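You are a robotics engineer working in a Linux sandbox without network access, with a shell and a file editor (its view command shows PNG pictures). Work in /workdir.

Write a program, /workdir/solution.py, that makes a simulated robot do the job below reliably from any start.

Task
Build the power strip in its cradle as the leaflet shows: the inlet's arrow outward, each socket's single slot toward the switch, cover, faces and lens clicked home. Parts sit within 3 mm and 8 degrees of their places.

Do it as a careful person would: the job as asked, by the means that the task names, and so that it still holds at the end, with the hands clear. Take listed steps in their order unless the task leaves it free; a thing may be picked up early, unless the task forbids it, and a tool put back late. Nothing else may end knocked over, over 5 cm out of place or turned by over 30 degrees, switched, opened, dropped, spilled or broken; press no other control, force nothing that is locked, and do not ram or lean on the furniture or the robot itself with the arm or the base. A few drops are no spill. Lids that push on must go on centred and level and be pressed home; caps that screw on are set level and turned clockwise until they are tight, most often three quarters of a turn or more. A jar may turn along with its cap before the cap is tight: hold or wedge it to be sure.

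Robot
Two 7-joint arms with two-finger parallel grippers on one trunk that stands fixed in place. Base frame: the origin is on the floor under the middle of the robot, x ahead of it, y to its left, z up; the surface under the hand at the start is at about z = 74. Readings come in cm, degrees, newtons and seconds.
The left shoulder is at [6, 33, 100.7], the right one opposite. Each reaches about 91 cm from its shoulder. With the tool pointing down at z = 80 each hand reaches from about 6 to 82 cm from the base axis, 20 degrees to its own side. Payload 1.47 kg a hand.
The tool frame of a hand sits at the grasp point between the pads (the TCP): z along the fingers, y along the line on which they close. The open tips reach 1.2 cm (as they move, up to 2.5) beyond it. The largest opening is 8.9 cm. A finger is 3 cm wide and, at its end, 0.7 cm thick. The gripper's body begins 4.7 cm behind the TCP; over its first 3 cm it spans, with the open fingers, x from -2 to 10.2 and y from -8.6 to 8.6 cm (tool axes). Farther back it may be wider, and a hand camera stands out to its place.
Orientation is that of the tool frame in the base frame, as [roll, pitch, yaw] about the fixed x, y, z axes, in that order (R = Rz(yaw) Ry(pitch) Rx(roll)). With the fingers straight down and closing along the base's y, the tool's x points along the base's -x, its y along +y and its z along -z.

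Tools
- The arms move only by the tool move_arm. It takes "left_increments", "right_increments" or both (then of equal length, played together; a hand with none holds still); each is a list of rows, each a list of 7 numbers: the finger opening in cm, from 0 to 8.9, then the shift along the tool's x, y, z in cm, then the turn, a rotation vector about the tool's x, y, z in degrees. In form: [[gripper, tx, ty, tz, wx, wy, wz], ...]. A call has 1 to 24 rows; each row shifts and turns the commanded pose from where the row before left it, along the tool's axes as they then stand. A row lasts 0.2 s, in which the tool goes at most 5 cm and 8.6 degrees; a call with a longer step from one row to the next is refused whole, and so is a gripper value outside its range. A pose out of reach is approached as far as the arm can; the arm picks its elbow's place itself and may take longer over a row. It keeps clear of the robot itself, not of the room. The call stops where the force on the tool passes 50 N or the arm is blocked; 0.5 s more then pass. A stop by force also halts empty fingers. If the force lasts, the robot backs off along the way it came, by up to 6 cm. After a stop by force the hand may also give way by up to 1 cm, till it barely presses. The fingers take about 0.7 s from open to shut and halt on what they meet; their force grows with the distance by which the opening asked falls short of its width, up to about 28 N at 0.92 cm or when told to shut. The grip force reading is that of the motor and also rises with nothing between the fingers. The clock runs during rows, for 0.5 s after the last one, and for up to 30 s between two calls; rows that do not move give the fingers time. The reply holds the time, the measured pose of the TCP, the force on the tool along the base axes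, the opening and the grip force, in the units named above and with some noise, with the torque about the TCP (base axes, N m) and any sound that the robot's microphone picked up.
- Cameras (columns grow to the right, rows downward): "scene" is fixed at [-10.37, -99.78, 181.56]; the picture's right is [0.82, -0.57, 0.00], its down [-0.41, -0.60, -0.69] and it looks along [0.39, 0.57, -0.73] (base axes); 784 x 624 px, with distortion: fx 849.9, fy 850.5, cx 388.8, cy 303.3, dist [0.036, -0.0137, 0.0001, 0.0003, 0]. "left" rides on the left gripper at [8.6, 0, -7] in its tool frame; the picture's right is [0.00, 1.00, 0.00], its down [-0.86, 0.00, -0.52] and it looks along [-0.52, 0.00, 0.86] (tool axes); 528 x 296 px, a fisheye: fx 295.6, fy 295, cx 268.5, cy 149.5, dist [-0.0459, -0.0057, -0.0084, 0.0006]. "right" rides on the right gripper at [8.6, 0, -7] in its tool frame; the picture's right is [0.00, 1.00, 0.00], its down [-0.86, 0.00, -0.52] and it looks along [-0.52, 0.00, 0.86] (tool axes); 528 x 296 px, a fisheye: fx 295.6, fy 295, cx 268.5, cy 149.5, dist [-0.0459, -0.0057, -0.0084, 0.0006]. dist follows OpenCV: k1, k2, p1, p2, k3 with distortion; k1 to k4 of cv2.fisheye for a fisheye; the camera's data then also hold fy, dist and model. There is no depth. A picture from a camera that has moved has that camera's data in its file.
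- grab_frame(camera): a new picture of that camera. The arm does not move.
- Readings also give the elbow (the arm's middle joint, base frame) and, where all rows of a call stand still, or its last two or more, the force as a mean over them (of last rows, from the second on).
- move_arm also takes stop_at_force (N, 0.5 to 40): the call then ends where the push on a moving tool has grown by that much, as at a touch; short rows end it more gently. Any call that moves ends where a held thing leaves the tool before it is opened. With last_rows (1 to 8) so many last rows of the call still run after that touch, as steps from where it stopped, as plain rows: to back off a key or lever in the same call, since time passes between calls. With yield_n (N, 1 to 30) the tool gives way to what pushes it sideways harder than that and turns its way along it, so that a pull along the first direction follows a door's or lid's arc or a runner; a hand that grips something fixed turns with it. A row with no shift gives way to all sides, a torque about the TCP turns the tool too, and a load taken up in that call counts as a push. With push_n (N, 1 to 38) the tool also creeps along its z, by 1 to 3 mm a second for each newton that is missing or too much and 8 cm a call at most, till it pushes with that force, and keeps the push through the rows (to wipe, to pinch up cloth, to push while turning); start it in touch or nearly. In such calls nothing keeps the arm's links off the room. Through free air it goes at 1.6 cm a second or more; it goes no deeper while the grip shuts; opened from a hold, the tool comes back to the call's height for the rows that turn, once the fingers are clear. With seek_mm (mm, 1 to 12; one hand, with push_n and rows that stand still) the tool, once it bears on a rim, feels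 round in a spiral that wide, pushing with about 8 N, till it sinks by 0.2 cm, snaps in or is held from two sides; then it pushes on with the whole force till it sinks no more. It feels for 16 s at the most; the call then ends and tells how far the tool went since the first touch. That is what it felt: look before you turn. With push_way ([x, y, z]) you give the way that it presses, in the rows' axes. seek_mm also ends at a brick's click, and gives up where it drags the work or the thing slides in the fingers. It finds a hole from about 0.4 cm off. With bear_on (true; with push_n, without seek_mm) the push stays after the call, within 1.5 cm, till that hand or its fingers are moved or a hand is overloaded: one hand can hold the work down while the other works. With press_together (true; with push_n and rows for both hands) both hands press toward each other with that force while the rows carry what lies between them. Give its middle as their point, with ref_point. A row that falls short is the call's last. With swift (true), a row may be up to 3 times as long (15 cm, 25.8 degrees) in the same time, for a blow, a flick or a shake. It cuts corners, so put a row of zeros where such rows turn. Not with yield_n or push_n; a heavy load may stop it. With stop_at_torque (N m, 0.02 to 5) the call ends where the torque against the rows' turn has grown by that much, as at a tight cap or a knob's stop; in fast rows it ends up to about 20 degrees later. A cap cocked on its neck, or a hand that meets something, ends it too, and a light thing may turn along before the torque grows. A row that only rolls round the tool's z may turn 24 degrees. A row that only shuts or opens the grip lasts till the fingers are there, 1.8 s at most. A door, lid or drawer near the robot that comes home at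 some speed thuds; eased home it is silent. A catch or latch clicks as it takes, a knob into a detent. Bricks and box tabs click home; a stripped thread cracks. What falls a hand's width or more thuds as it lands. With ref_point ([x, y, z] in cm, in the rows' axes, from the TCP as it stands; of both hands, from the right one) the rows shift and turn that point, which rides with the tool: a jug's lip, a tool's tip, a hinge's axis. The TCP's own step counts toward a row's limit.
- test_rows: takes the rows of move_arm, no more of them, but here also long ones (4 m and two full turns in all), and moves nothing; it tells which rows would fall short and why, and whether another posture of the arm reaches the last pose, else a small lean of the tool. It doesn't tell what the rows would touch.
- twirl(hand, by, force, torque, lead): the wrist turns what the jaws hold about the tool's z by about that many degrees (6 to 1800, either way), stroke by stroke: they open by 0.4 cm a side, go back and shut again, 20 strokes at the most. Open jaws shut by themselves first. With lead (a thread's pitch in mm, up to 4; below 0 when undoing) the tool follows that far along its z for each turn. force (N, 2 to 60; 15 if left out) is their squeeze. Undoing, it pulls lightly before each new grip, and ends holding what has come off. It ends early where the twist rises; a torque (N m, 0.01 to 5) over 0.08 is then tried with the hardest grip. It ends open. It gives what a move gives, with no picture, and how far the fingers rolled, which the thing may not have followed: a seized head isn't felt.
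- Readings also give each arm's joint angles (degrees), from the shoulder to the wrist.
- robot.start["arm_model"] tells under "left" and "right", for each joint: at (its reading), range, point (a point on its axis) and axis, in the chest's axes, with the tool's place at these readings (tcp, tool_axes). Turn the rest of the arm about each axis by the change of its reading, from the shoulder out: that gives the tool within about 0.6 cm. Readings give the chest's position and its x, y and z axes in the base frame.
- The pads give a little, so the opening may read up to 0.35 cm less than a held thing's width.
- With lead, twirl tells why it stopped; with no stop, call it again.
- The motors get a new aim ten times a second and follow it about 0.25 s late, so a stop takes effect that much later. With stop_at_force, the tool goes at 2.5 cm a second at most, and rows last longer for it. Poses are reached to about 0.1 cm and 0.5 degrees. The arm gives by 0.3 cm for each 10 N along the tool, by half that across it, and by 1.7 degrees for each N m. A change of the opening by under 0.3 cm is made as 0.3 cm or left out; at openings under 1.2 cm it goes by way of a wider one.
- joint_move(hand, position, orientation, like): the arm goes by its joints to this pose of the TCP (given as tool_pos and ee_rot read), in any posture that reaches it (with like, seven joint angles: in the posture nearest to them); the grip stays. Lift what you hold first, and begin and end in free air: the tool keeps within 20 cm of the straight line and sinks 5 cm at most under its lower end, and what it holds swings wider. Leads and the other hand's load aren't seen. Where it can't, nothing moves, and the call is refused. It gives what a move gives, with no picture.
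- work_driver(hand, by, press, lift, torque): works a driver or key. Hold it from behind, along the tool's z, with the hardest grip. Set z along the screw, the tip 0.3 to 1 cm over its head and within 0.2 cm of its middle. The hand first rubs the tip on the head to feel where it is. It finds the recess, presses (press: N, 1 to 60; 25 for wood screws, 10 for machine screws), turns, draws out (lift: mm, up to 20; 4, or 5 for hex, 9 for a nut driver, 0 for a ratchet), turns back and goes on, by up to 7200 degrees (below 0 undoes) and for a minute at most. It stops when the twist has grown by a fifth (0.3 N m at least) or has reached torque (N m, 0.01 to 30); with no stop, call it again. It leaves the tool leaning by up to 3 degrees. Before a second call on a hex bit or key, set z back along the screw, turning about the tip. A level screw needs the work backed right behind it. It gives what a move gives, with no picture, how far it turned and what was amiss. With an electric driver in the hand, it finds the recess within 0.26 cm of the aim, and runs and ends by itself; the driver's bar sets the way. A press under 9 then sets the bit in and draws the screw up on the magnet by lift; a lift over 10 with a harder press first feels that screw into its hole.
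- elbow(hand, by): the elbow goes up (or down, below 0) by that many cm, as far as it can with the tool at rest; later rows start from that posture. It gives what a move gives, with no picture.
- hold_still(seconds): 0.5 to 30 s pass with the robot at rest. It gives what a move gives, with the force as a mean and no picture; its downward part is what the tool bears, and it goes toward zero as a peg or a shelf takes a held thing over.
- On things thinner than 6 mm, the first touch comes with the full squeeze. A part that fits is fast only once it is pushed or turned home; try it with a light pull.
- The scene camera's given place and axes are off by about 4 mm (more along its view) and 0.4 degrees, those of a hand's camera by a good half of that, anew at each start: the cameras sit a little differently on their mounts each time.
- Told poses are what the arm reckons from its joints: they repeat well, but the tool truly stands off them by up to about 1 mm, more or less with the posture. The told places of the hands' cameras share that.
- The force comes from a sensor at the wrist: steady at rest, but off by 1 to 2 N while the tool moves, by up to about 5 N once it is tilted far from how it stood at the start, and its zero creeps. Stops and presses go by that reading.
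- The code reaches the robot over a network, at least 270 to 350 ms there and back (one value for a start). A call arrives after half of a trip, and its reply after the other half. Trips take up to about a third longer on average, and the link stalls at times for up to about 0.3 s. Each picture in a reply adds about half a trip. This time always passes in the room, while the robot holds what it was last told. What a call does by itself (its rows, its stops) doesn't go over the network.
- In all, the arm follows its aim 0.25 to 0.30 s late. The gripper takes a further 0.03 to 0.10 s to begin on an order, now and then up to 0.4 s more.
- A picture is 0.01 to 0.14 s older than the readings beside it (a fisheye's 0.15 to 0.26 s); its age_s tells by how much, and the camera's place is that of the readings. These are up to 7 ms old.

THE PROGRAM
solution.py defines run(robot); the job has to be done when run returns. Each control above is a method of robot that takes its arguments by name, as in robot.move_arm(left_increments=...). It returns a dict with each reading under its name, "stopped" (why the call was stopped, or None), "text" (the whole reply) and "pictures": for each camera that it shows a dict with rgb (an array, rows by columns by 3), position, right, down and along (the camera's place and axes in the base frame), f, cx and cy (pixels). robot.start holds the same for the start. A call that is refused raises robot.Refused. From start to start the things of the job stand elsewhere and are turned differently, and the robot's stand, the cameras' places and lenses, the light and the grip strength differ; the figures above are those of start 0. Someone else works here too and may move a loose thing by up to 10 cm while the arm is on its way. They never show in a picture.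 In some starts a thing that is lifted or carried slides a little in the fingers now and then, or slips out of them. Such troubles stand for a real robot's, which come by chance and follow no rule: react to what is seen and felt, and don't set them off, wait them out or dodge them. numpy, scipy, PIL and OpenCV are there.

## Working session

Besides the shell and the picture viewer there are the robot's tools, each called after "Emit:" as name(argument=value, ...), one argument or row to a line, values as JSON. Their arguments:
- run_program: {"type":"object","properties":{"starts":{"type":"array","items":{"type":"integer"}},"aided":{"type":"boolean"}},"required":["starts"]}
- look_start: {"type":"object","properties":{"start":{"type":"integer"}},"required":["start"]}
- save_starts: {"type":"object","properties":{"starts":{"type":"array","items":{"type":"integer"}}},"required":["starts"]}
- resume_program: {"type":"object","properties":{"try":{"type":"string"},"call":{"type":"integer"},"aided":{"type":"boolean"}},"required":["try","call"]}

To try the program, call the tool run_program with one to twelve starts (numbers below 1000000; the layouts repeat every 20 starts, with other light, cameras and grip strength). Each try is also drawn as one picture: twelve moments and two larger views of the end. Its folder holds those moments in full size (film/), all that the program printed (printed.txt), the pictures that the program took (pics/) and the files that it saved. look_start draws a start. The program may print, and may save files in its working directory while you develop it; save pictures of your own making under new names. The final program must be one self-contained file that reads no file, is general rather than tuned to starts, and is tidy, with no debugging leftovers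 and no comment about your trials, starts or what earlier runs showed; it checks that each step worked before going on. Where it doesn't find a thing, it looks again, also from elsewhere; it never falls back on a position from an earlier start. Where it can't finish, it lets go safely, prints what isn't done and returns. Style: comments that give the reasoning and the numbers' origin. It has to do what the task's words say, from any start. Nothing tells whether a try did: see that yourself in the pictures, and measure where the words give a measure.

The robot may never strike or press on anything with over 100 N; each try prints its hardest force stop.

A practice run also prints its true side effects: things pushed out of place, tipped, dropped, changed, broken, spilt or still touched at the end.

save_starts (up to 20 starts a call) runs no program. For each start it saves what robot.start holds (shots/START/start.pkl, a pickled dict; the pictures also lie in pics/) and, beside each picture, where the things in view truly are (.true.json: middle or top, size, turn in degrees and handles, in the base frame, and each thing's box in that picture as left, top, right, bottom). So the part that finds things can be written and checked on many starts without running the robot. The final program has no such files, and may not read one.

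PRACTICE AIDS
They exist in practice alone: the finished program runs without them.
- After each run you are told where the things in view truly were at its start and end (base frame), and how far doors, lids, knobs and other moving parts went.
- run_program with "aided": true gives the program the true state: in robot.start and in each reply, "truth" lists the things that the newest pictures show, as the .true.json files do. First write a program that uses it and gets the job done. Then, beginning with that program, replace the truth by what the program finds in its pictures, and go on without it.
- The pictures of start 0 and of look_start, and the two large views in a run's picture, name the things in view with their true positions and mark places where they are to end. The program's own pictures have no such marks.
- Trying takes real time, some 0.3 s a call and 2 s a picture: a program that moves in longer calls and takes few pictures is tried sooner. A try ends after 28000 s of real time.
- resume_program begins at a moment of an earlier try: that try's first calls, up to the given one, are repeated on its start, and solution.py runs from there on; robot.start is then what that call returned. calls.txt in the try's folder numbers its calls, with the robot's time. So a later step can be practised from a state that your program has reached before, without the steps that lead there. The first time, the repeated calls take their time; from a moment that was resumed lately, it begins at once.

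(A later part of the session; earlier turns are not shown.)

```bash
cd /workdir && cat src/c_parts.py src/d_find.py
```

```text
# --------------------------------------------------------------------------------------------------
# The kit. Sizes were taken from hand-camera pictures of the parts. A part's frame has z = 0 at its
# foot and x along the finished strip, with the switch end at -x.
# --------------------------------------------------------------------------------------------------

TABLE, LIGHT, DARK, RED, AMBER, GREEN, TAKEN = 1, 2, 4, 8, 16, 32, 64  # colour classes, as bits
SOCKETS = (-2.6, 2.6, 7.8, 13.0)
INLET_X, SWITCH_X, LAMP_X = -14.2, -10.2, -6.8
RAIL_X, RAIL_Y = 5.11, 1.9
PLATE, FLOOR, RIM = 0.75, 0.3, 1.0  # the cradle's plate; the shell's floor and rim over its foot
SIDES = (-1, 1)


def walls(sx, sy, thick, z0, z1, x=0.0):
    """Four walls round a pocket of sx by sy."""
    return ([box(thick, sy + 2 * thick, z0, z1, x + s * (sx + thick) / 2) for s in SIDES]
            + [box(sx + 2 * thick, thick, z0, z1, x, s * (sy + thick) / 2) for s in SIDES])


def patch(sx, sy, z, x=0.0, y=0.0, angle=0.0):
    """The corners of a rectangle on a level face."""
    corners = [(u * sx / 2, v * sy / 2, 0) for u, v in ((-1, -1), (1, -1), (1, 1), (-1, 1))]
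    return apply(shift(x, y, z) @ turn(z=angle), corners)


class Kind:
    """One sort of thing: its edges, its coloured patches, and how it can be taken.

    It is looked for where its telltale colours show. turns is how many ways round it looks the same.
    A grip is (turn of the hand from closing along the part's y, width between the pads, height of the
    fingertips over its foot, place along its x).
    """

    def __init__(self, name, shape, paint, telltale=None, count=1, turns=2, grips=()):
        self.name, self.shape, self.paint, self.telltale = name, shape, paint, telltale or paint[0][1]
        self.count, self.turns, self.grips = count, turns, grips
        self.length = (shape.high - shape.low).max()
        self.middle = (shape.high + shape.low) / 2


def cradle_kind():
    plate, mark = box(38.0, 9.2, 0, PLATE), patch(1.17, 0.77, PLATE, -10.0, -4.0)
    guides = [box(0.6, 6.8, PLATE, 1.45, s * 16.35, 0, (0.2 * (s > 0), 0.2 * (s < 0), 0, 0), 0.2) for s in SIDES]
    guides += [box(4.75, 0.55, PLATE, 1.45, s * 13.88, u * 3.125, (0, 0, 0.2 * (u > 0), 0.2 * (u < 0)), 0.2)
               for s in SIDES for u in SIDES]
    shape = Shape([plate] + guides, [mark], step=0.3, rounding=0.08)
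    return Kind("cradle", shape, [(plate, LIGHT)] + [(g, DARK | LIGHT) for g in guides] + [(mark, RED)], turns=1)


def shell_kind():
    solids = [box(31.9, 5.5, 0.05, FLOOR)] + walls(31.4, 5.0, 0.3, 0, RIM)
    pockets = [(2.23, 3.04, 0.8, INLET_X), (2.03, 2.63, 1.0, SWITCH_X), (1.03, 2.23, 1.36, LAMP_X)]
    for sx, sy, top, x in pockets + [(3.03, 2.63, 0.7, x) for x in SOCKETS]:
        solids += walls(sx, sy, 0.24, 0.1, top, x)
    for s in SIDES:
        solids += [box(1.22, 0.24, 0.2, 1.7, x, s * 2.38) for x in (-8.6, 5.4)]  # the cover's catches
        solids += [box(0.82, 0.19, 0.2, RIM, x, s * RAIL_Y + u * 0.345) for x in (0.0, 10.4) for u in SIDES]
        solids += [box(0.21, 0.56, 0.2, RIM, RAIL_X + u * 10.26, s * RAIL_Y) for u in SIDES]
        solids += [box(0.35, 0.35, 0.2, 1.7, u * 15.43, s * 2.34) for u in SIDES]
    return Kind("shell", Shape(solids, step=0.3, plain=[0]), [(box(32.0, 5.6, 0, RIM), LIGHT)], turns=1,
                grips=[(0, 5.6, 0.2, x) for x in (0.0, -2.0, 2.0, -4.5, 4.5)])


def cover_kind():
    body = box(32.0, 5.6, 0, 3.04)
    holes = [patch(3.63, 3.21, 3.04, x) for x in SOCKETS]
    holes += [patch(0.92, 0.92, 3.04, LAMP_X), patch(2.19, 2.78, 3.04, SWITCH_X)]
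    paint = [(body, LIGHT)] + [(h, TABLE | DARK) for h in holes]
    return Kind("cover", Shape([body], holes, step=0.3, rounding=0.25), paint, turns=1,
                grips=[(0, 5.6, 1.2, x) for x in (0.0, -2.0, 2.0, -4.5, 4.5)])


def plain_kind(name, paint, prints=(), rounding=0.0, **more):
    """A thing whose coloured solids are all there is to its shape."""
    solids = [corners for corners, _ in paint if np.ptp(corners[:, 2]) > 0]
    return Kind(name, Shape(solids, prints, step=0.3 if np.ptp(solids[0][:, 0]) > 9 else 0.12, rounding=rounding),
                paint, **more)


METAL = AMBER | DARK | GREEN  # brass mirrors the table from the side
ARROW = np.array([(-0.8, 0, 3.0), (0.66, -0.68, 3.0), (0.66, 0.68, 3.0)])
SLOTS = [patch(0.88, 0.26, 1.5, -0.79)] + [patch(0.88, 0.26, 1.5, 0.5, s * 0.75, -30 * s) for s in SIDES]
BANDS = [np.array([(s * x, u * 0.2, 1.7) for u in SIDES]) for x in (2.0, 3.2, 7.2, 8.4, 10.0) for s in SIDES]
ON_REST = [shift(0, s * RAIL_Y, 0.4) for s in SIDES]

CRADLE, SHELL, COVER = cradle_kind(), shell_kind(), cover_kind()
# A rail is taken beside the shell's catch at its middle, and no deeper than the shell's rim allows.
RAIL = plain_kind("rail", [(box(20.0, 0.4, 0, 1.7), METAL)], BANDS, telltale=AMBER, count=2,
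                  grips=[(0, 0.4, 0.85, x) for x in (-2.2, 2.2, -2.8, 2.8)])
REST = plain_kind("rail rest", [(box(10.0, 5.55, 0, 0.42), METAL)]
                  + [(box(1.2, 5.6, 0.42, 1.08, s * 4.4), METAL) for s in SIDES])
RACK = plain_kind("rails on their rest", REST.paint + [(apply(T, RAIL.paint[0][0]), METAL) for T in ON_REST],
                  telltale=AMBER)
INLET = plain_kind("inlet", [(box(2.2, 3.0, 0, 3.0), DARK), (ARROW, LIGHT)], [ARROW], turns=1,
                   grips=[(90, 2.2, 1.6, 0), (0, 3.0, 1.6, 0)])
SWITCH = plain_kind("switch", [(box(2.0, 2.6, 0, 4.03, 0, 0, (0.2,) * 4, 0.2), DARK), (box(1.5, 2.1, 4.03, 4.4), RED)],
                    telltale=DARK | RED, grips=[(0, 2.6, 2.2, 0), (90, 2.0, 2.4, 0)])
RESISTOR = plain_kind("resistor", [(drum(0.5, -1.05, 1.05)[:, [0, 2, 1]] + (0, 0, 0.5), RED)],
                      grips=[(90, 1.0, 0.27, 0)])
BLOCK = plain_kind("contact block", [(box(3.0, 2.6, 0, 1.7), DARK | AMBER)]
                   + [(w, DARK) for w in walls(1.7, 2.2, 0.2, 1.7, 2.07)] + [(box(1.0, 2.68, 0.7, 1.6), METAL)],
                   telltale=DARK, count=4, grips=[(90, 3.0, 0.85, 0), (0, 2.65, 0.5, 0)])
SHUTTER = plain_kind("shutter", [(box(1.42, 2.02, 0, 1.2, 0, 0, (0.15,) * 4, 0.15), AMBER)], count=4,
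                     grips=[(0, 2.0, 0.55, 0), (90, 1.4, 0.55, 0)])
FACE = plain_kind("socket face", [(box(4.4, 4.2, 0.72, 1.47), LIGHT), (box(3.5, 3.1, 0, 0.72), LIGHT | DARK)], SLOTS,
                  rounding=0.1, count=4, turns=1, grips=[(0, 4.2, 0.87, 0), (90, 4.4, 0.87, 0)])
LENS = plain_kind("lens", [(drum(0.755, 0.64, 1.44), GREEN), (drum(0.41, 0, 0.64), GREEN | DARK)], turns=12,
                  grips=[(a, 1.5, 0.8, 0) for a in range(0, 180, 30)])
LONG_KINDS = (CRADLE, SHELL, COVER, RACK, RAIL)
SMALL_KINDS = (INLET, SWITCH, RESISTOR, BLOCK, SHUTTER, FACE, LENS)


class Thing:
    def __init__(self, kind, pose, seen_from=0.0):
        self.kind, self.pose = kind, pose
        self.seen_from = seen_from  # how far off the camera was that told what and where it is
        self.loose = kind is not CRADLE

    @property
    def middle(self):
        return apply(self.pose, self.kind.middle)

    def moved(self, x):
        """Its pose after a shift and a turn about its middle (six numbers, base axes)."""
        return shift(*self.middle) @ twist(x) @ shift(*-self.middle) @ self.pose


# --------------------------------------------------------------------------------------------------
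# The hand, in the tool's frame. Sizes are the task's, filled in from the other hand's pictures.
# --------------------------------------------------------------------------------------------------

def tip_reach(width):
    """How far the tips stand beyond the TCP: they swing on 5.47 cm links (found by touch)."""
    return 2.54 - 5.47 + np.sqrt(5.47 ** 2 - (width / 2 - 0.95) ** 2)


def finger_solids(width, more=0.0):
    """Pad, rib and links of both fingers, all grown by more."""
    tip, solids = tip_reach(width), []
    for s in SIDES:
        def slab(wide, inner, outer, z):
            return [(x * (wide + more), s * (width / 2 + y), tip + z + more)
                    for x in SIDES for y in (inner - more, outer + more)]
        solids += [slab(1.5, 0, 0.68, 0) + slab(1.5, 0, 0.68, -4.5),
                   slab(1.2, 0.6, 1.3, -1.0) + slab(1.2, 0.6, 1.3, -4.5),
                   slab(1.9, 0.1, 1.6, -3.9) + slab(1.9, -0.3, 5.2 - 0.12 * width, -6.6)]
    return [np.array(s) for s in solids]


@functools.lru_cache(None)
def finger_shape(width):
    """What the fingers hide from the camera, with a margin for its blur and its mounting."""
    return Shape(finger_solids(width, 0.15), step=0.5)


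@functools.lru_cache(None)
def hand_shape(width):
    body = [box(4.0, 17.2, -9.0, -5.2), box(7.2, 11.2, -14.0, -4.7), box(3.0, 6.0, -14.0, -9.0, -5.0),
            box(7.0, 5.0, -11.0, -5.2, 6.8), box(10.0, 10.0, -30.0, -14.0)]
    return Shape(finger_solids(width) + body, step=0.4)


# --------------------------------------------------------------------------------------------------
# Finding things: their coloured outlines are tried on a picture that is laid out on the table top
# --------------------------------------------------------------------------------------------------

def colour_classes(image):
    """One class for each pixel. The blue table top serves as the grey card for the colour cast."""
    blue = image[(image[..., 2] > 1.5 * image[..., 0]) & (image[..., 2] > 50)]
    if len(blue) > 3000:
        image = image * (np.float32([57, 92, 129]) / np.median(blue, 0))
    r, g, b = image.transpose(2, 0, 1)
    tests = [(b > 1.5 * r) & (b > 1.15 * g) & (b > 62), (r > 1.85 * g) & (r > 70), (g > 1.4 * r) & (g > 1.15 * b),
             (r > 1.45 * b) & (g > 1.15 * b), image.max(2) < 88]
    labels = np.select(tests, [TABLE, RED, GREEN, AMBER, DARK], LIGHT).astype(np.uint8)
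    fringe = (labels == LIGHT) & grown(labels == TABLE, 2)  # a strong colour blurred into the blue looks grey
    for colour in (RED, GREEN, AMBER):
        labels[fringe & grown(labels == colour, 1)] = colour
    return labels


def grown(mask, pixels):
    size = 2 * int(round(pixels)) + 1
    return cv2.dilate(mask.astype(np.uint8), cv2.getStructuringElement(cv2.MORPH_ELLIPSE, (size, size))) > 0


Match = collections.namedtuple("Match", "gain share table in_view free thing")


class TopView:
    """A view's colour classes as a camera in its place would see them looking straight down.

    Columns go along the base's x, rows along its y; 0 stands for what the picture does not show.
    """
    HALF, FOCAL = 330, 220.0  # pixels; sight lines flatter than 34 degrees are left out

    def __init__(self, view, level):
        self.view, self.level, self.eye = view, level, view.pose[:3, 3]
        self.scale = self.FOCAL / (self.eye[2] - level)  # pixels to the cm on the table
        labels = colour_classes(view.image)
        for solid in view.fingers.solids:
            corners = view.project(apply(view.tool, solid)).astype(np.int32)
            cv2.fillConvexPoly(labels, cv2.convexHull(corners), 0)
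        labels[grown(labels == 0, 4)] = 0
        grid = np.dstack(np.meshgrid(*[np.arange(2 * self.HALF)] * 2))
        uv = view.project(self.on_table(grid)).astype(np.float32)
        self.labels = cv2.remap(labels, uv, None, cv2.INTER_NEAREST)
        self.inside = np.zeros(self.labels.shape, np.uint8)
        top = cv2.morphologyEx((self.labels == TABLE).astype(np.uint8), cv2.MORPH_OPEN, np.ones((5, 5)))
        if top.any():
            cv2.fillConvexPoly(self.inside, cv2.convexHull(cv2.findNonZero(top)), 1)

    def on_table(self, pixels):
        xy = (np.asarray(pixels) - self.HALF) / self.scale + self.eye[:2]
        return np.concatenate([xy, np.full_like(xy[..., :1], self.level)], -1)

    def cast(self, points):
        d = points - self.eye
        return d[..., :2] / np.maximum(-d[..., 2:], 1.0) * self.FOCAL + self.HALF

    def paint(self, thing, step=1, margin=0):
        """The thing's colours as they should show, at every step-th pixel, and where that patch begins."""
        solids = [apply(thing.pose, corners) for corners, _ in thing.kind.paint]
        shadows = [self.cast(s) for s in solids]
        low = np.floor(np.vstack(shadows).min(0)).astype(int) - margin * step
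        size = ((np.vstack(shadows).max(0) - low) // step).astype(int) + margin + 2
        fine = np.zeros(3 * size[::-1], np.uint8)
        eye = apply(inv(thing.pose), self.eye)
        for n, ((corners, colour), shadow) in enumerate(zip(thing.kind.paint, shadows)):
            behind = n > 0 and hidden(thing.kind.shape.planes[:1], eye, corners.mean(0)[None])[0]
            layer = np.zeros_like(fine)
            cv2.fillConvexPoly(layer, cv2.convexHull(((shadow - low) * 48 / step + 16).astype(np.int32)), 1, shift=4)
            fine[(layer > 0) & ((fine == 0) | (not behind))] = colour
        return fine[1::3, 1::3], low

    def window(self, low, size, step=1):
        T = np.float32([[step, 0, low[0]], [0, step, low[1]]])
        return cv2.warpAffine(self.labels, T, tuple(map(int, size)), flags=cv2.INTER_NEAREST | cv2.WARP_INVERSE_MAP)

    def covers(self, thing):
        return norm(thing.middle - self.eye) < 2.2 * (self.eye[2] - self.level) + thing.kind.length / 2

    def take(self, thing):
        """Mark the thing's pixels as accounted for."""
        if self.covers(thing):
            patch, low = self.paint(thing, margin=8)
            rows, columns = np.nonzero(grown(patch > 0, min(8, 1 + 0.25 * self.scale)))
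            rows, columns = (np.clip(a, 0, 2 * self.HALF - 1) for a in (rows + low[1], columns + low[0]))
            self.labels[rows, columns] = np.where(self.labels[rows, columns] > TABLE, TAKEN, self.labels[rows, columns])

    def match(self, thing, radius=0.0, detail=6.0):
        """Slide the thing by up to radius to where its colours fit best, at about detail pixels to the cm.

        gain is the cm2 of the right colour less those of a wrong one, and share that as a part of its
        outline. in_view is the part of it that the picture covers; table is the part of that, and free the
        part of its rim, where the table shows.
        """
        step = max(1, int(round(self.scale / detail)))
        rim = 1 + int(0.4 * self.scale / step + thing.kind.length / 25)
        patch, low = self.paint(thing, step, rim + 3)
        slack = int(np.ceil(radius * self.scale / step))
        seen = self.window(low - slack * step, np.array(patch.shape[::-1]) + 2 * slack, step)
        known = (seen > 0) & (seen != TAKEN)

        def tally(values, mask):
            return cv2.matchTemplate(values.astype(np.float32), mask.astype(np.float32), cv2.TM_CCORR)

        # Colour that goes on past the outline counts against the thing; its marks count double.
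        ring, main = grown(patch > 0, rim) & (patch == 0), thing.kind.paint[0][1]
        gain = -0.5 * tally(known & (seen != TABLE), ring)
        for colour in {colour for _, colour in thing.kind.paint}:
            gain += tally(known * np.where(seen & colour > 0, 1, -1), patch == colour) * (1 if colour & (main | TABLE) else 2)
        row, column = np.unravel_index(gain.argmax(), gain.shape)
        there = seen[row:row + patch.shape[0], column:column + patch.shape[1]]
        per_cm = self.FOCAL / (self.eye[2] - thing.middle[2]) / step
        pose = shift((column - slack) / per_cm, (row - slack) / per_cm) @ thing.pose
        area = max(((patch > 0) & (there != TAKEN)).sum(), 0.5 * (patch > 0).sum(), 1)
        beyond = there[grown(patch > 0, rim + 2) & ~ring & (patch == 0)]
        body = there[(patch > 0) & (patch & TABLE == 0)]
        return Match(gain[row, column] / per_cm ** 2, gain[row, column] / area,
                     (body == TABLE).sum() / max((body > 0).sum(), 1), (there[(patch > 0) | ring] > 0).mean(),
                     np.isin(beyond[beyond > 0], (TABLE, TAKEN)).sum() / max((beyond > 0).sum(), 1),
                     Thing(thing.kind, pose, norm(thing.middle - self.eye)))

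    def best_match(self, kind, pixel, radius, lie=np.eye(4)):
        """The best of all turns of a thing of that kind near the pixel: coarsely first, then finely."""
        long = kind.length > 9
        middle = apply(lie, kind.middle)
        spot = self.on_table(pixel)
        spot += (self.eye - spot) * middle[2] / (self.eye[2] - self.level)
        thing = Thing(kind, shift(spot[0], spot[1], self.level) @ shift(-middle[0], -middle[1]) @ lie)
        pitch = 6.0 if long else 20.0
        rounds = [(np.arange(0, 180, pitch), radius, 1.7 if long else 4.0), ((0, 180), 7.0 if long else 0.6, 4.0),
                  (np.arange(-2, 3) * pitch / 3, 0.6, 4.0 if long else 7.0)]
        for turns, slide, detail in rounds:
            turned = [Thing(kind, thing.moved([0, 0, 0, 0, 0, a])) for a in turns]
            best = max((self.match(t, slide, detail) for t in turned), key=lambda m: m.gain)
            thing = best.thing
            if best.share < 0.2 or best.free < 0.3:
                break
        return best

    def seeds(self, kinds):
        """Places on the table where a colour is not accounted for, with the kinds that could be there."""
        found = []
        for colour in (LIGHT, DARK, AMBER, RED, GREEN):
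            blobs = cv2.morphologyEx(((self.labels == colour) & (self.inside > 0)).astype(np.uint8),
                                     cv2.MORPH_OPEN, np.ones((2, 2)))
            count, number, stats, _ = cv2.connectedComponentsWithStats(blobs)
            areas = stats[:, cv2.CC_STAT_AREA] / self.scale ** 2
            for n in np.flatnonzero(areas[1:] > 0.7) + 1:
                pixels = np.argwhere(number == n)[:, ::-1]
                fits = [k for k in kinds if k.telltale & colour and (areas[n] > 4 if k.length > 9 else areas[n] < 70)]
                for group, cell in (([k for k in fits if k.length > 9], 14.0), ([k for k in fits if k.length < 9], 6.0)):
                    # A large patch may be several things that touch, so it is tried piece by piece.
                    pieces = np.ceil((np.ptp(pixels, axis=0) + 1) / (cell * self.scale))
                    index = ((pixels - pixels.min(0)) * pieces // (np.ptp(pixels, axis=0) + 1)) @ (1, 100)
                    for i in np.unique(index) if group else ():
                        found.append((areas[n] + 1e4 * (cell > 9), colour, pixels[index == i], group))
        return [f[1:] for f in sorted(found, key=lambda f: -f[0])]

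    def find(self, kinds):
        """The things of these kinds that lie wholly in view and are not yet accounted for."""
        things = []
        for colour, pixels, group in self.seeds(kinds):
            pixels = pixels[self.labels[pixels[:, 1], pixels[:, 0]] == colour]
            if len(pixels) < 0.7 * self.scale ** 2:
                continue
            matches = [self.best_match(k, pixels.mean(0), 9.0 if k.length > 9 else 2.5) for k in group]
            best = max(matches, key=lambda m: m.gain * (m.share > 0.3 and m.free > 0.3))
            share, in_view = (0.6, 0.92) if best.thing.kind.length > 9 else (0.5, 0.98)
            if best.share > share and best.in_view > in_view and best.free > 0.55:
                thing = sharpened(best.thing, self.view)
                if shows(self.view, thing):
                    things.append(thing)
                    self.take(thing)
        return things


def fit_thing(thing, view, slack=0.35, height=0.0):
    """The thing moved so that its edges lie on the picture's: its ends by about slack, and height in z."""
    yaw, tilt = np.minimum(8.0, np.degrees(1.4 * np.array([slack, height]) / thing.kind.length))
    back = inv(view.pose)
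    x, _ = fit_edges([(view, thing.kind.shape, lambda x: back @ thing.moved(x))],
                     np.maximum([slack, slack, height, tilt, tilt, yaw], 1e-4))
    return Thing(thing.kind, thing.moved(x), thing.seen_from)


def edge_support(view, thing):
    return support(view, *seen_edges(view, thing.kind.shape, inv(view.pose) @ thing.pose)[2:])


def shows(view, thing):
    """Whether the picture has the thing's edges: a true fit scores 0.5 to 0.9, a false one under 0.3."""
    points = edge_support(view, thing)
    return len(points) > 12 and points.mean() > 0.38


def sharpened(thing, view):
    """Outlines hardly tell quarter or half turns apart, but pockets, holes, slots and the arrow do."""
    turns = (0, 180) if thing.kind.length > 9 else (0, 180, 90, 270)
    tries = [fit_thing(Thing(thing.kind, thing.moved([0, 0, 0, 0, 0, a]), thing.seen_from), view)
             for a in turns if a < 360 / thing.kind.turns]
    return max(tries, key=lambda t: (edge_support(view, t) - 0.3).sum())
```

```bash
cd /workdir && cat src/e_arm.py src/f_bench.py src/g_hands.py
```

```text
# --------------------------------------------------------------------------------------------------
# The arms
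# --------------------------------------------------------------------------------------------------

OPEN = 8.9


class Trouble(Exception):
    """A step did not work out; the text says how."""


class Kinematics:
    """One arm, from robot.start["arm_model"], used with its elbow straight up (third joint at 0)."""

    def __init__(self, start, hand):
        model = start["arm_model"][hand]
        chest = np.eye(4)
        chest[:3, :3] = np.array(start["chest axes"], float).T
        chest[:3, 3] = start["chest position"]
        self.at = np.array(model["at"], float)
        self.limits = np.array(model["range"], float)
        self.points = apply(chest, model["point"])
        self.axes = np.array(model["axis"], float) @ chest[:3, :3].T
        self.axes /= norm(self.axes, axis=1, keepdims=True)
        self.tool = shift(*model["tcp"])
        self.tool[:3, :3] = Rotation.from_matrix(np.array(model["tool_axes"], float).T).as_matrix()
        self.tool = chest @ self.tool
        self.shoulder = self.points[0]

    def forward(self, q):
        """The tool's pose, and a point and the axis of each joint."""
        steps = Rotation.from_rotvec(self.axes * np.radians(q - self.at)[:, None]).as_matrix()
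        T, points, axes = np.eye(4), np.zeros((7, 3)), np.zeros((7, 3))
        for i, step in enumerate(steps):
            points[i], axes[i] = apply(T, self.points[i]), T[:3, :3] @ self.axes[i]
            T[:3, 3] = points[i] - T[:3, :3] @ step @ self.points[i]
            T[:3, :3] = T[:3, :3] @ step
        return T @ self.tool, points, axes

    def azimuth(self, T):
        d = T[:3, 3] - self.shoulder
        return np.degrees(np.arctan2(d[1], d[0]))

    def solve(self, T):
        """Joint angles for the pose, or None (damped least squares from a half-bent arm)."""
        q = np.array([self.azimuth(T) * self.axes[0, 2], 0, 0, 100, 0, 80, 0.0])
        now, _, axes = self.forward(q)
        q[6] = wrap((heading(T) - heading(now)) * np.sign(axes[6, 2]))
        for _ in range(20):
            now, points, axes = self.forward(q)
            error = np.r_[T[:3, 3] - now[:3, 3], 30 * cv2.Rodrigues(T[:3, :3] @ now[:3, :3].T)[0][:, 0]]
            if norm(error) < 0.05:
                return wrap(q)
            J = np.vstack([np.cross(axes, now[:3, 3] - points).T, 30 * axes.T])
            J[:, 2] = 0
            step = np.degrees(J.T @ np.linalg.solve(J @ J.T + 0.5 * np.eye(6), error))
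            q += step * min(1.0, 25 / np.abs(step).max())
        return None

    def reaches(self, T, spare=1.0):
        """Whether all joints stay inside their range, with degrees to spare for a drifted elbow.

        The elbow is straight at 23 degrees, and the wrist would flip round where its bend passes 0.
        """
        if abs(wrap(heading(T) - self.azimuth(T))) < 14 * spare:
            return False
        q, margins = self.solve(T), spare * np.array([10, 5, 0, 4, 10, 5, 17])
        return (q is not None and q[3] > 28 + 12 * spare and q[5] > 4 + 6 * spare
                and ((q > self.limits[:, 0] + margins) & (q < self.limits[:, 1] - margins)).all())


def reading_pose(reply, hand):
    T = shift(*reply[hand + "_tool_pos"])
    T[:3, :3] = Rotation.from_euler("xyz", reply[hand + "_ee_rot"], degrees=True).as_matrix()
    return T


def between(a, b, step=4.8):
    """Poses from a to b on a straight line, in steps that one row can take."""
    move, rotation = b[:3, 3] - a[:3, 3], untwist(inv(a) @ b)[3:]
    n = int(max(norm(move) / step, norm(rotation) / 8.2)) + 1
    return [shift(*(move * i / n)) @ a @ turn(*(rotation * i / n)) for i in range(1, n + 1)]


class Arm:
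    def __init__(self, robot, hand):
        self.robot, self.hand = robot, hand
        self.side = 1 if hand == "left" else -1
        self.kinematics = Kinematics(robot.start, hand)
        self.lens = np.zeros(6)
        self.load = None  # (thing, its pose in the tool's frame) while the fingers hold it
        self.read(robot.start)
        self.aim, self.opening = self.pose, min(self.width, OPEN)
        self.mount = inv(self.pose) @ told_pose(robot.start["pictures"][hand])

    def read(self, reply):
        self.reply, self.pose = reply, reading_pose(reply, self.hand)
        self.width = reply[self.hand + "_gripper_width"]
        self.force = np.array(reply[self.hand + "_wrist_force"], float)
        self.joints = np.array(reply[self.hand + "_joint angles"], float)

    def look(self):
        return View(self.robot.grab_frame(camera=self.hand)["pictures"][self.hand], self)

    def play(self, poses, **options):
        """Send the tool through the poses, one row each. Gives the reason if it was stopped."""
        steps = [untwist(inv(a) @ b) for a, b in zip([self.aim] + poses, poses)]
        for first in range(0, len(steps), 24):
            rows = [[float(v) for v in (self.opening, *step)] for step in steps[first:first + 24]]
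            self.read(self.robot.move_arm(**{self.hand + "_increments": rows}, **options))
            self.aim = poses[first + len(rows) - 1]
            dbg_move(self, rows, options)  #D
            off = untwist(inv(self.pose) @ self.aim)
            stopped = self.reply["stopped"] or (norm(off[:3]) > 1.2 or norm(off[3:]) > 3) and "the arm fell short"
            if stopped:
                break
        # Rows count from the commanded pose, which is not told. The arm leaves steps under 0.08 cm and
        # 0.5 degrees for later, so that much of the difference from the reading is still owed.
        if stopped and "stop_at_force" in options:
            self.aim = shift(z=self.pose[2, 3] - self.aim[2, 3]) @ self.aim
        elif stopped:
            self.aim = self.pose
        elif norm(steps[-1][:3]) > 0.1:
            self.aim = self.pose @ turn(*np.clip(off[3:], -0.4, 0.4))
        return stopped

    def go(self, poses, **options):
        """The same where nothing should be in the way."""
        stopped = self.play(poses, **options)
        if stopped:
            raise Trouble(f"the {self.hand} hand was stopped: {stopped}")

    def rise(self, by):
        self.go(between(self.aim, shift(z=by) @ self.aim, 2.5))

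    def grip(self, opening):
        self.opening = float(np.clip(opening, 0.0, OPEN))
        self.play([self.aim])

    def sink(self, T, force, beyond=0.0, step=0.5):
        """Line up over T and go down to it, or beyond it, till the push has grown by force.

        Gives how far above T the tool is then.
        """
        over = shift(z=self.aim[2, 3] - T[2, 3] - 0.15) @ T
        self.play(between(self.aim, over) + between(over, shift(z=-beyond) @ T, step), stop_at_force=force)
        return self.pose[2, 3] - T[2, 3]

    def swing(self, T):
        """To the pose by the joints, which also puts the elbow back on top. For an empty hand, high up."""
        angles = Rotation.from_matrix(T[:3, :3]).as_euler("xyz", degrees=True)
        self.read(self.robot.joint_move(hand=self.hand, position=T[:3, 3].tolist(), orientation=angles.tolist(),
                                        like=self.kinematics.solve(T).tolist()))
        dbg("swing", self.hand, self.joints, self.reply["stopped"])  #D
        self.aim = self.pose

    def course(self, a, b):
        """Poses from a to b along a straight line, turning the way round that the last joint allows.

        That joint is at its stop where the camera faces the shoulder, so the hand's heading is counted
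        from there, 0 to 360, and changes evenly.
        """
        azimuth = self.kinematics.azimuth
        round_a, round_b = ((heading(T) - azimuth(T)) % 360 for T in (a, b))
        path = []
        for t in np.linspace(0, 1, int(norm((b - a)[:3, 3]) / 4.5 + abs(round_b - round_a) / 30) + 2)[1:]:
            T = shift(*(a + (b - a) * t)[:3, 3])
            lean = lean_of(a) + (lean_of(b) - lean_of(a)) * t
            T = b if t == 1 else tool_pose(T[:3, 3], azimuth(T) + round_a + (round_b - round_a) * t, lean)
            path += between(path[-1] if path else a, T)
        return path


# --------------------------------------------------------------------------------------------------
# What is known of the table
# --------------------------------------------------------------------------------------------------

class Bench:
    CELL = 0.5
    SPOTS = np.dstack(np.meshgrid(np.arange(0, 125, CELL), np.arange(-100, 100, CELL), indexing="ij"))

    def __init__(self, level):
        self.level = level
        self.things = []
        self.bare = np.zeros(self.SPOTS.shape[:2], bool)  # where the table top has been seen
        self.stands = []  # tall things that are not of the kit, as shapes in the base frame

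    def all_of(self, kind):
        return [t for t in self.things if t.kind is kind]

    def loose(self, kind):
        return [t for t in self.all_of(kind) if t.loose]

    def note(self, view, afresh=None):
        """Bring the list of things up to date with a picture; afresh is one to be found anew in it."""
        top = TopView(view, self.level)
        uv = top.cast(np.dstack([self.SPOTS, np.full(self.bare.shape, self.level)])).astype(np.float32)
        self.bare |= cv2.remap(top.labels, uv, None, cv2.INTER_NEAREST) == TABLE
        doubted = []
        for thing in sorted(self.things, key=lambda t: t.loose):
            distance, long = norm(thing.middle - top.eye), thing.kind.length > 9
            if thing.loose and top.covers(thing):
                match = top.match(thing)
                if match.in_view > (0.3 if long else 0.9) and match.table > 0.45:
                    self.things.remove(thing)
                    dbg("gone", thing.kind.name, thing.middle, match[:-1])  #D
                    continue
                if not long and match.in_view > 0.99 and (thing is afresh or distance < 0.75 * thing.seen_from):
                    self.things.remove(thing)
                    doubted.append(thing)
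                    continue
            top.take(thing)
        # Long things take long to look for, so that is done only while one is missing.
        kinds = [k for k in (CRADLE, SHELL, COVER, RAIL) if len(self.all_of(k)) < k.count]
        kinds += [RACK] * (RAIL in kinds and not self.all_of(REST))
        for thing in top.find(kinds + list(SMALL_KINDS)):
            self.add(thing, view)
        self.things += [t for t in doubted if t is not afresh and all(norm(t.middle - u.middle) > 2 for u in self.things)]
        dbg_view("note", view, self.things)  #D

    def add(self, thing, view):
        if thing.kind is RACK:
            self.things.append(Thing(REST, thing.pose, thing.seen_from))
            rails = [fit_thing(Thing(RAIL, thing.pose @ T, thing.seen_from), view) for T in ON_REST]
            self.things += [rail for rail in rails if shows(view, rail)]
        elif all(norm(thing.middle - t.middle) > 1.2 for t in self.things):
            self.things.append(thing)

    def mark_stands(self):
        """Any large piece of the table that nothing of the kit accounts for is taken for the leaflet's stand.

        It gets the stand's 35 cm of height, and leans away from the robot by 14 degrees (the stand's is 17).
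        """
        unknown = np.zeros(self.bare.shape, np.uint8)
        seen = cv2.morphologyEx(self.bare.astype(np.uint8), cv2.MORPH_OPEN, np.ones((5, 5)))
        cv2.fillConvexPoly(unknown, cv2.convexHull(cv2.findNonZero(seen)), 1)
        unknown[self.bare] = 0
        for thing in self.things:
            foot = apply(thing.pose, np.vstack(thing.kind.shape.solids))[:, :2] - self.SPOTS[0, 0]
            outline = cv2.convexHull((foot[:, ::-1] / self.CELL).round().astype(np.int32))
            cv2.fillConvexPoly(unknown, outline, 0)
            cv2.polylines(unknown, [outline], True, 0, 3)
        count, number = cv2.connectedComponents(cv2.morphologyEx(unknown, cv2.MORPH_OPEN, np.ones((15, 15))))
        self.stands = []
        for n in range(1, count):
            foot = self.SPOTS[number == n]
            hull = ConvexHull(foot)
            lengths = norm(np.diff(foot[hull.simplices], axis=1)[:, 0], axis=1)
            front = hull.equations[np.argmax(-lengths * hull.equations[:, 0])]
            foot = foot[hull.vertices]
            depth = -(foot @ front[:2] + front[2])
            crest = foot - np.maximum(35 * np.tan(np.radians(14)) - depth, 0)[:, None] * front[:2]
            solid = np.vstack([np.insert(foot, 2, self.level, axis=1), np.insert(crest, 2, self.level + 35, axis=1)])
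            self.stands.append(Shape([solid], step=1.0))
            dbg("stand", foot.tolist(), front)  #D

    def room_to_stands(self, shape, pose):
        return min([2.0] + [gap(stand, np.eye(4), shape, pose) for stand in self.stands])

    def room(self, shape, pose, skip=()):
        """How far a shape at that pose is from the nearest thing, up to 2 cm."""
        points = apply(pose, shape.points)
        low = points[points[:, 2] < self.level + 8]  # nothing of the kit stands higher
        near = [t for t in self.things if t not in skip
                and norm(low - t.middle, axis=1).min(initial=99) < 0.75 * t.kind.length + 2]
        return min([self.room_to_stands(shape, pose)] + [gap(t.kind.shape, t.pose, shape, pose) for t in near])


# --------------------------------------------------------------------------------------------------
# Moving the hands about over the table, and taking stock of it
# --------------------------------------------------------------------------------------------------

TOUCH = 6.0  # newtons; the force reading is off by up to 2 while the tool moves
CLEAR = 7.0  # travelling height of the lowest point; the switch in the strip stands 5.5 cm high
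DOWN = 31.0  # the lean at which a hand's camera looks straight down


class Hands:
    def __init__(self, robot):
        self.arms = [Arm(robot, "right"), Arm(robot, "left")]
        self.bench = Bench(74.0)  # the task's rough height, until a touch has measured it
        self.working = None  # the arm that is over the table; the other one waits at its side

    def bodies(self, arm, T):
        """The hand and what it holds, as (shape, pose), with the tool at T."""
        load = [(arm.load[0].kind.shape, T @ arm.load[1])] if arm.load else []
        return [(hand_shape(round(arm.opening if not load else arm.width, 1)), T)] + load

    def raised(self, arm, T, height=CLEAR):
        lowest = min(apply(pose, shape.points)[:, 2].min() for shape, pose in self.bodies(arm, T))
        return shift(z=max(0.0, self.bench.level + height - lowest)) @ T

    def route(self, arm, start, end):
        """A way between two raised poses, or None. Where the leaflet is in the way or a lean would
        overtax the wrist, the hand first draws in toward its shoulder and comes upright."""

        def drawn_in(T, by):
            way = (arm.kinematics.shoulder - T[:3, 3]) * (1, 1, 0)
            spot = T[:3, 3] + way * min(by / norm(way), max(0.0, 1 - 30 / norm(way)))
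            return [self.raised(arm, tool_pose(spot, heading(T), lean_of(T) * (by < 15)))] * (by > 0)

        def room(T):
            return min(self.bench.room_to_stands(*body) for body in self.bodies(arm, T))

        need = min(1.5, room(start) - 0.15, room(end) - 0.15)
        for first, last in sorted(itertools.product((0, 8, 16, 30), repeat=2), key=sum):
            stops = [start] + drawn_in(start, first) + drawn_in(end, last) + [end]
            path = sum((arm.course(a, b) for a, b in zip(stops, stops[1:])), [])
            if all(room(T) > need for T in path) and all(arm.kinematics.reaches(T, 0.3) for T in path[1::2]):
                return path
        return None

    def travel(self, arm, T):
        """Straight up, then across to over T. One arm at a time works over the table."""
        if self.working not in (None, arm):
            self.park()
        self.working = arm
        start = self.raised(arm, arm.aim)
        if start[2, 3] > arm.aim[2, 3] + 0.3:
            arm.go(between(arm.aim, start, 2.5))
        path = self.route(arm, arm.aim, self.raised(arm, T))
        if path is None:
            raise Trouble(f"there is no free way for the {arm.hand} hand")
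        arm.go(path)

    def waiting_pose(self, arm):
        spot = arm.kinematics.shoulder + (27, 17 * arm.side, 0)
        return tool_pose((spot[0], spot[1], self.bench.level + 32), arm.kinematics.azimuth(shift(*spot)) + 180)

    def park(self):
        """An elbow drifts outward over many moves and is set right here."""
        arm = self.working
        if arm:
            self.travel(arm, self.waiting_pose(arm))
            if abs(arm.joints[2]) > 10:
                arm.swing(self.waiting_pose(arm))
        self.working = None

    def look_from(self, arm, T):
        self.travel(arm, T)
        if arm.aim[2, 3] > T[2, 3] + 0.5 and arm.sink(T, TOUCH) > 0.4:
            raise Trouble("the hand met something on its way down to look")
        return arm.look()

    def viewpoint(self, arm, point, distance, around, lean):
        """The tool's pose that has the point in the middle of the picture, or None if it cannot be there.

        around is the hand's heading, counted from where its camera is on the shoulder's side.
        """
        T = tool_pose((0, 0, 0), arm.kinematics.azimuth(shift(*point)) + around, lean)
        T = shift(*(point - apply(T @ arm.mount, (0, 0, distance)))) @ T
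        free = self.bench.room(hand_shape(OPEN), T) > 1.5
        return T if free and arm.kinematics.reaches(T) and arm.kinematics.reaches(self.raised(arm, T)) else None

    def survey(self):
        """Pictures straight down from 48 cm, where the fingertips pass over anything up to 35 cm high."""
        views = []
        for arm in self.arms:
            arm.opening = OPEN
            arm.rise(max(0.0, self.bench.level + 38 - arm.pose[2, 3]))
        for arm in sorted(self.arms, key=lambda a: -a.side * a.pose[1, 3]):
            arm.swing(shift(z=6) @ self.waiting_pose(arm))
        for arm in self.arms[::-1]:
            for x, y in ((40, 27), (67, 27)) if arm.side > 0 else ((40, -42), (67, -42), (67, -10), (42, -10)):
                point = np.array([x, y, self.bench.level])
                T = self.viewpoint(arm, point, 48, 180 - arm.kinematics.azimuth(shift(*point)), DOWN)
                if T is not None:
                    views.append(self.look_from(arm, T))
                    self.bench.note(views[-1])
        self.bench.mark_stands()
        return views

    def search(self, kind, near):
        """Look for one more thing of the kind from 30 cm, in ever wider rings round a place."""
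        known = len(self.bench.loose(kind))
        grid = [np.array([x, y]) for x in (32, 50, 68, 82) for y in range(-70, 71, 20)]
        spots = [near[:2] + step for step in ((0, 0), (-8, 0), (8, 0))]
        for spot in spots + sorted(grid, key=lambda spot: norm(spot - near[:2])):
            point = np.append(spot, self.bench.level)
            arms = sorted(self.arms, key=lambda a: norm(a.kinematics.shoulder - point) - 15 * (a is self.working))
            for arm, lean, around in itertools.product(arms, (DOWN, 0, 55), (180, 150, 210, 90, 270, 30, 330)):
                T = self.viewpoint(arm, point, 30 + 8 * (kind.length > 9), around, lean)
                if T is not None:
                    arm.opening = OPEN
                    self.bench.note(self.look_from(arm, T))
                    break
            if len(self.bench.loose(kind)) > known:
                return
        raise Trouble(f"no {kind.name} was found")

    def touch_level(self, arm, cradle):
        """The table's height, from a touch of the shut fingertips on the cradle's plate."""
        spot = apply(cradle.pose, (-6, 0, PLATE + tip_reach(0)))
        T = tool_pose(spot, arm.kinematics.azimuth(shift(*spot)) + 180)
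        arm.opening = 0.0
        self.travel(arm, T)
        arm.sink(shift(z=1.0) @ T, TOUCH)
        high = arm.sink(T, 3.0, beyond=1.0, step=0.1)
        dbg("level", arm.hand, high, arm.force)  #D
        arm.rise(3.0)
        arm.opening = OPEN
        if abs(high) > 0.8:
            raise Trouble("the cradle's plate was not felt")
        return self.bench.level + high

    def calibrate(self, arm, cradle, views):
        """Find how the camera truly sits on the hand, from the cradle seen from several sides and heights."""
        views = [v for v in views if v.arm is arm]
        for end, rounds in ((-14, (90, 180, 270)), (14, (240, 120))):
            for around in rounds:
                T = self.viewpoint(arm, apply(cradle.pose, (end, 0, PLATE)), 15.5, around, 0)
                if T is not None:
                    views.append(self.look_from(arm, T))

        def placed(x):
            return cradle.moved([x[6], x[7], 0, 0, 0, x[8]])

        terms = [(v, CRADLE.shape, lambda x, told=v.told: inv(told @ twist(x[:6])) @ placed(x)) for v in views]
        x, fit = fit_edges(terms, [0.3] * 6 + [0.5, 0.5, 1.0])  # the task puts the mounting within 3 mm, 0.3 degrees
        arm.lens, cradle.pose = x[:6], placed(x)
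        dbg("calibrated", arm.hand, x, fit, len(views), cradle.pose[:3, 3], heading(cradle.pose))  #D
        for v in views: dbg_view("cal", v, [cradle])  #D

    def take_stock(self):
        """Find everything, then measure the table's height and the cameras, and go over the pictures again."""
        views = self.survey()
        if not self.bench.all_of(CRADLE):
            self.search(CRADLE, np.array([50.0, 0.0]))
        cradle = self.bench.all_of(CRADLE)[0]
        level = self.touch_level(self.arms[0], cradle)
        cradle.pose = shift(z=level - self.bench.level) @ cradle.pose
        for arm in self.arms[::-1]:
            self.calibrate(arm, cradle, views)
        self.bench = Bench(level)
        self.bench.things.append(cradle)
        for view in views:
            self.bench.note(view)
        self.bench.mark_stands()
        dbg_things(self.bench.things)  #D
        return cradle
```

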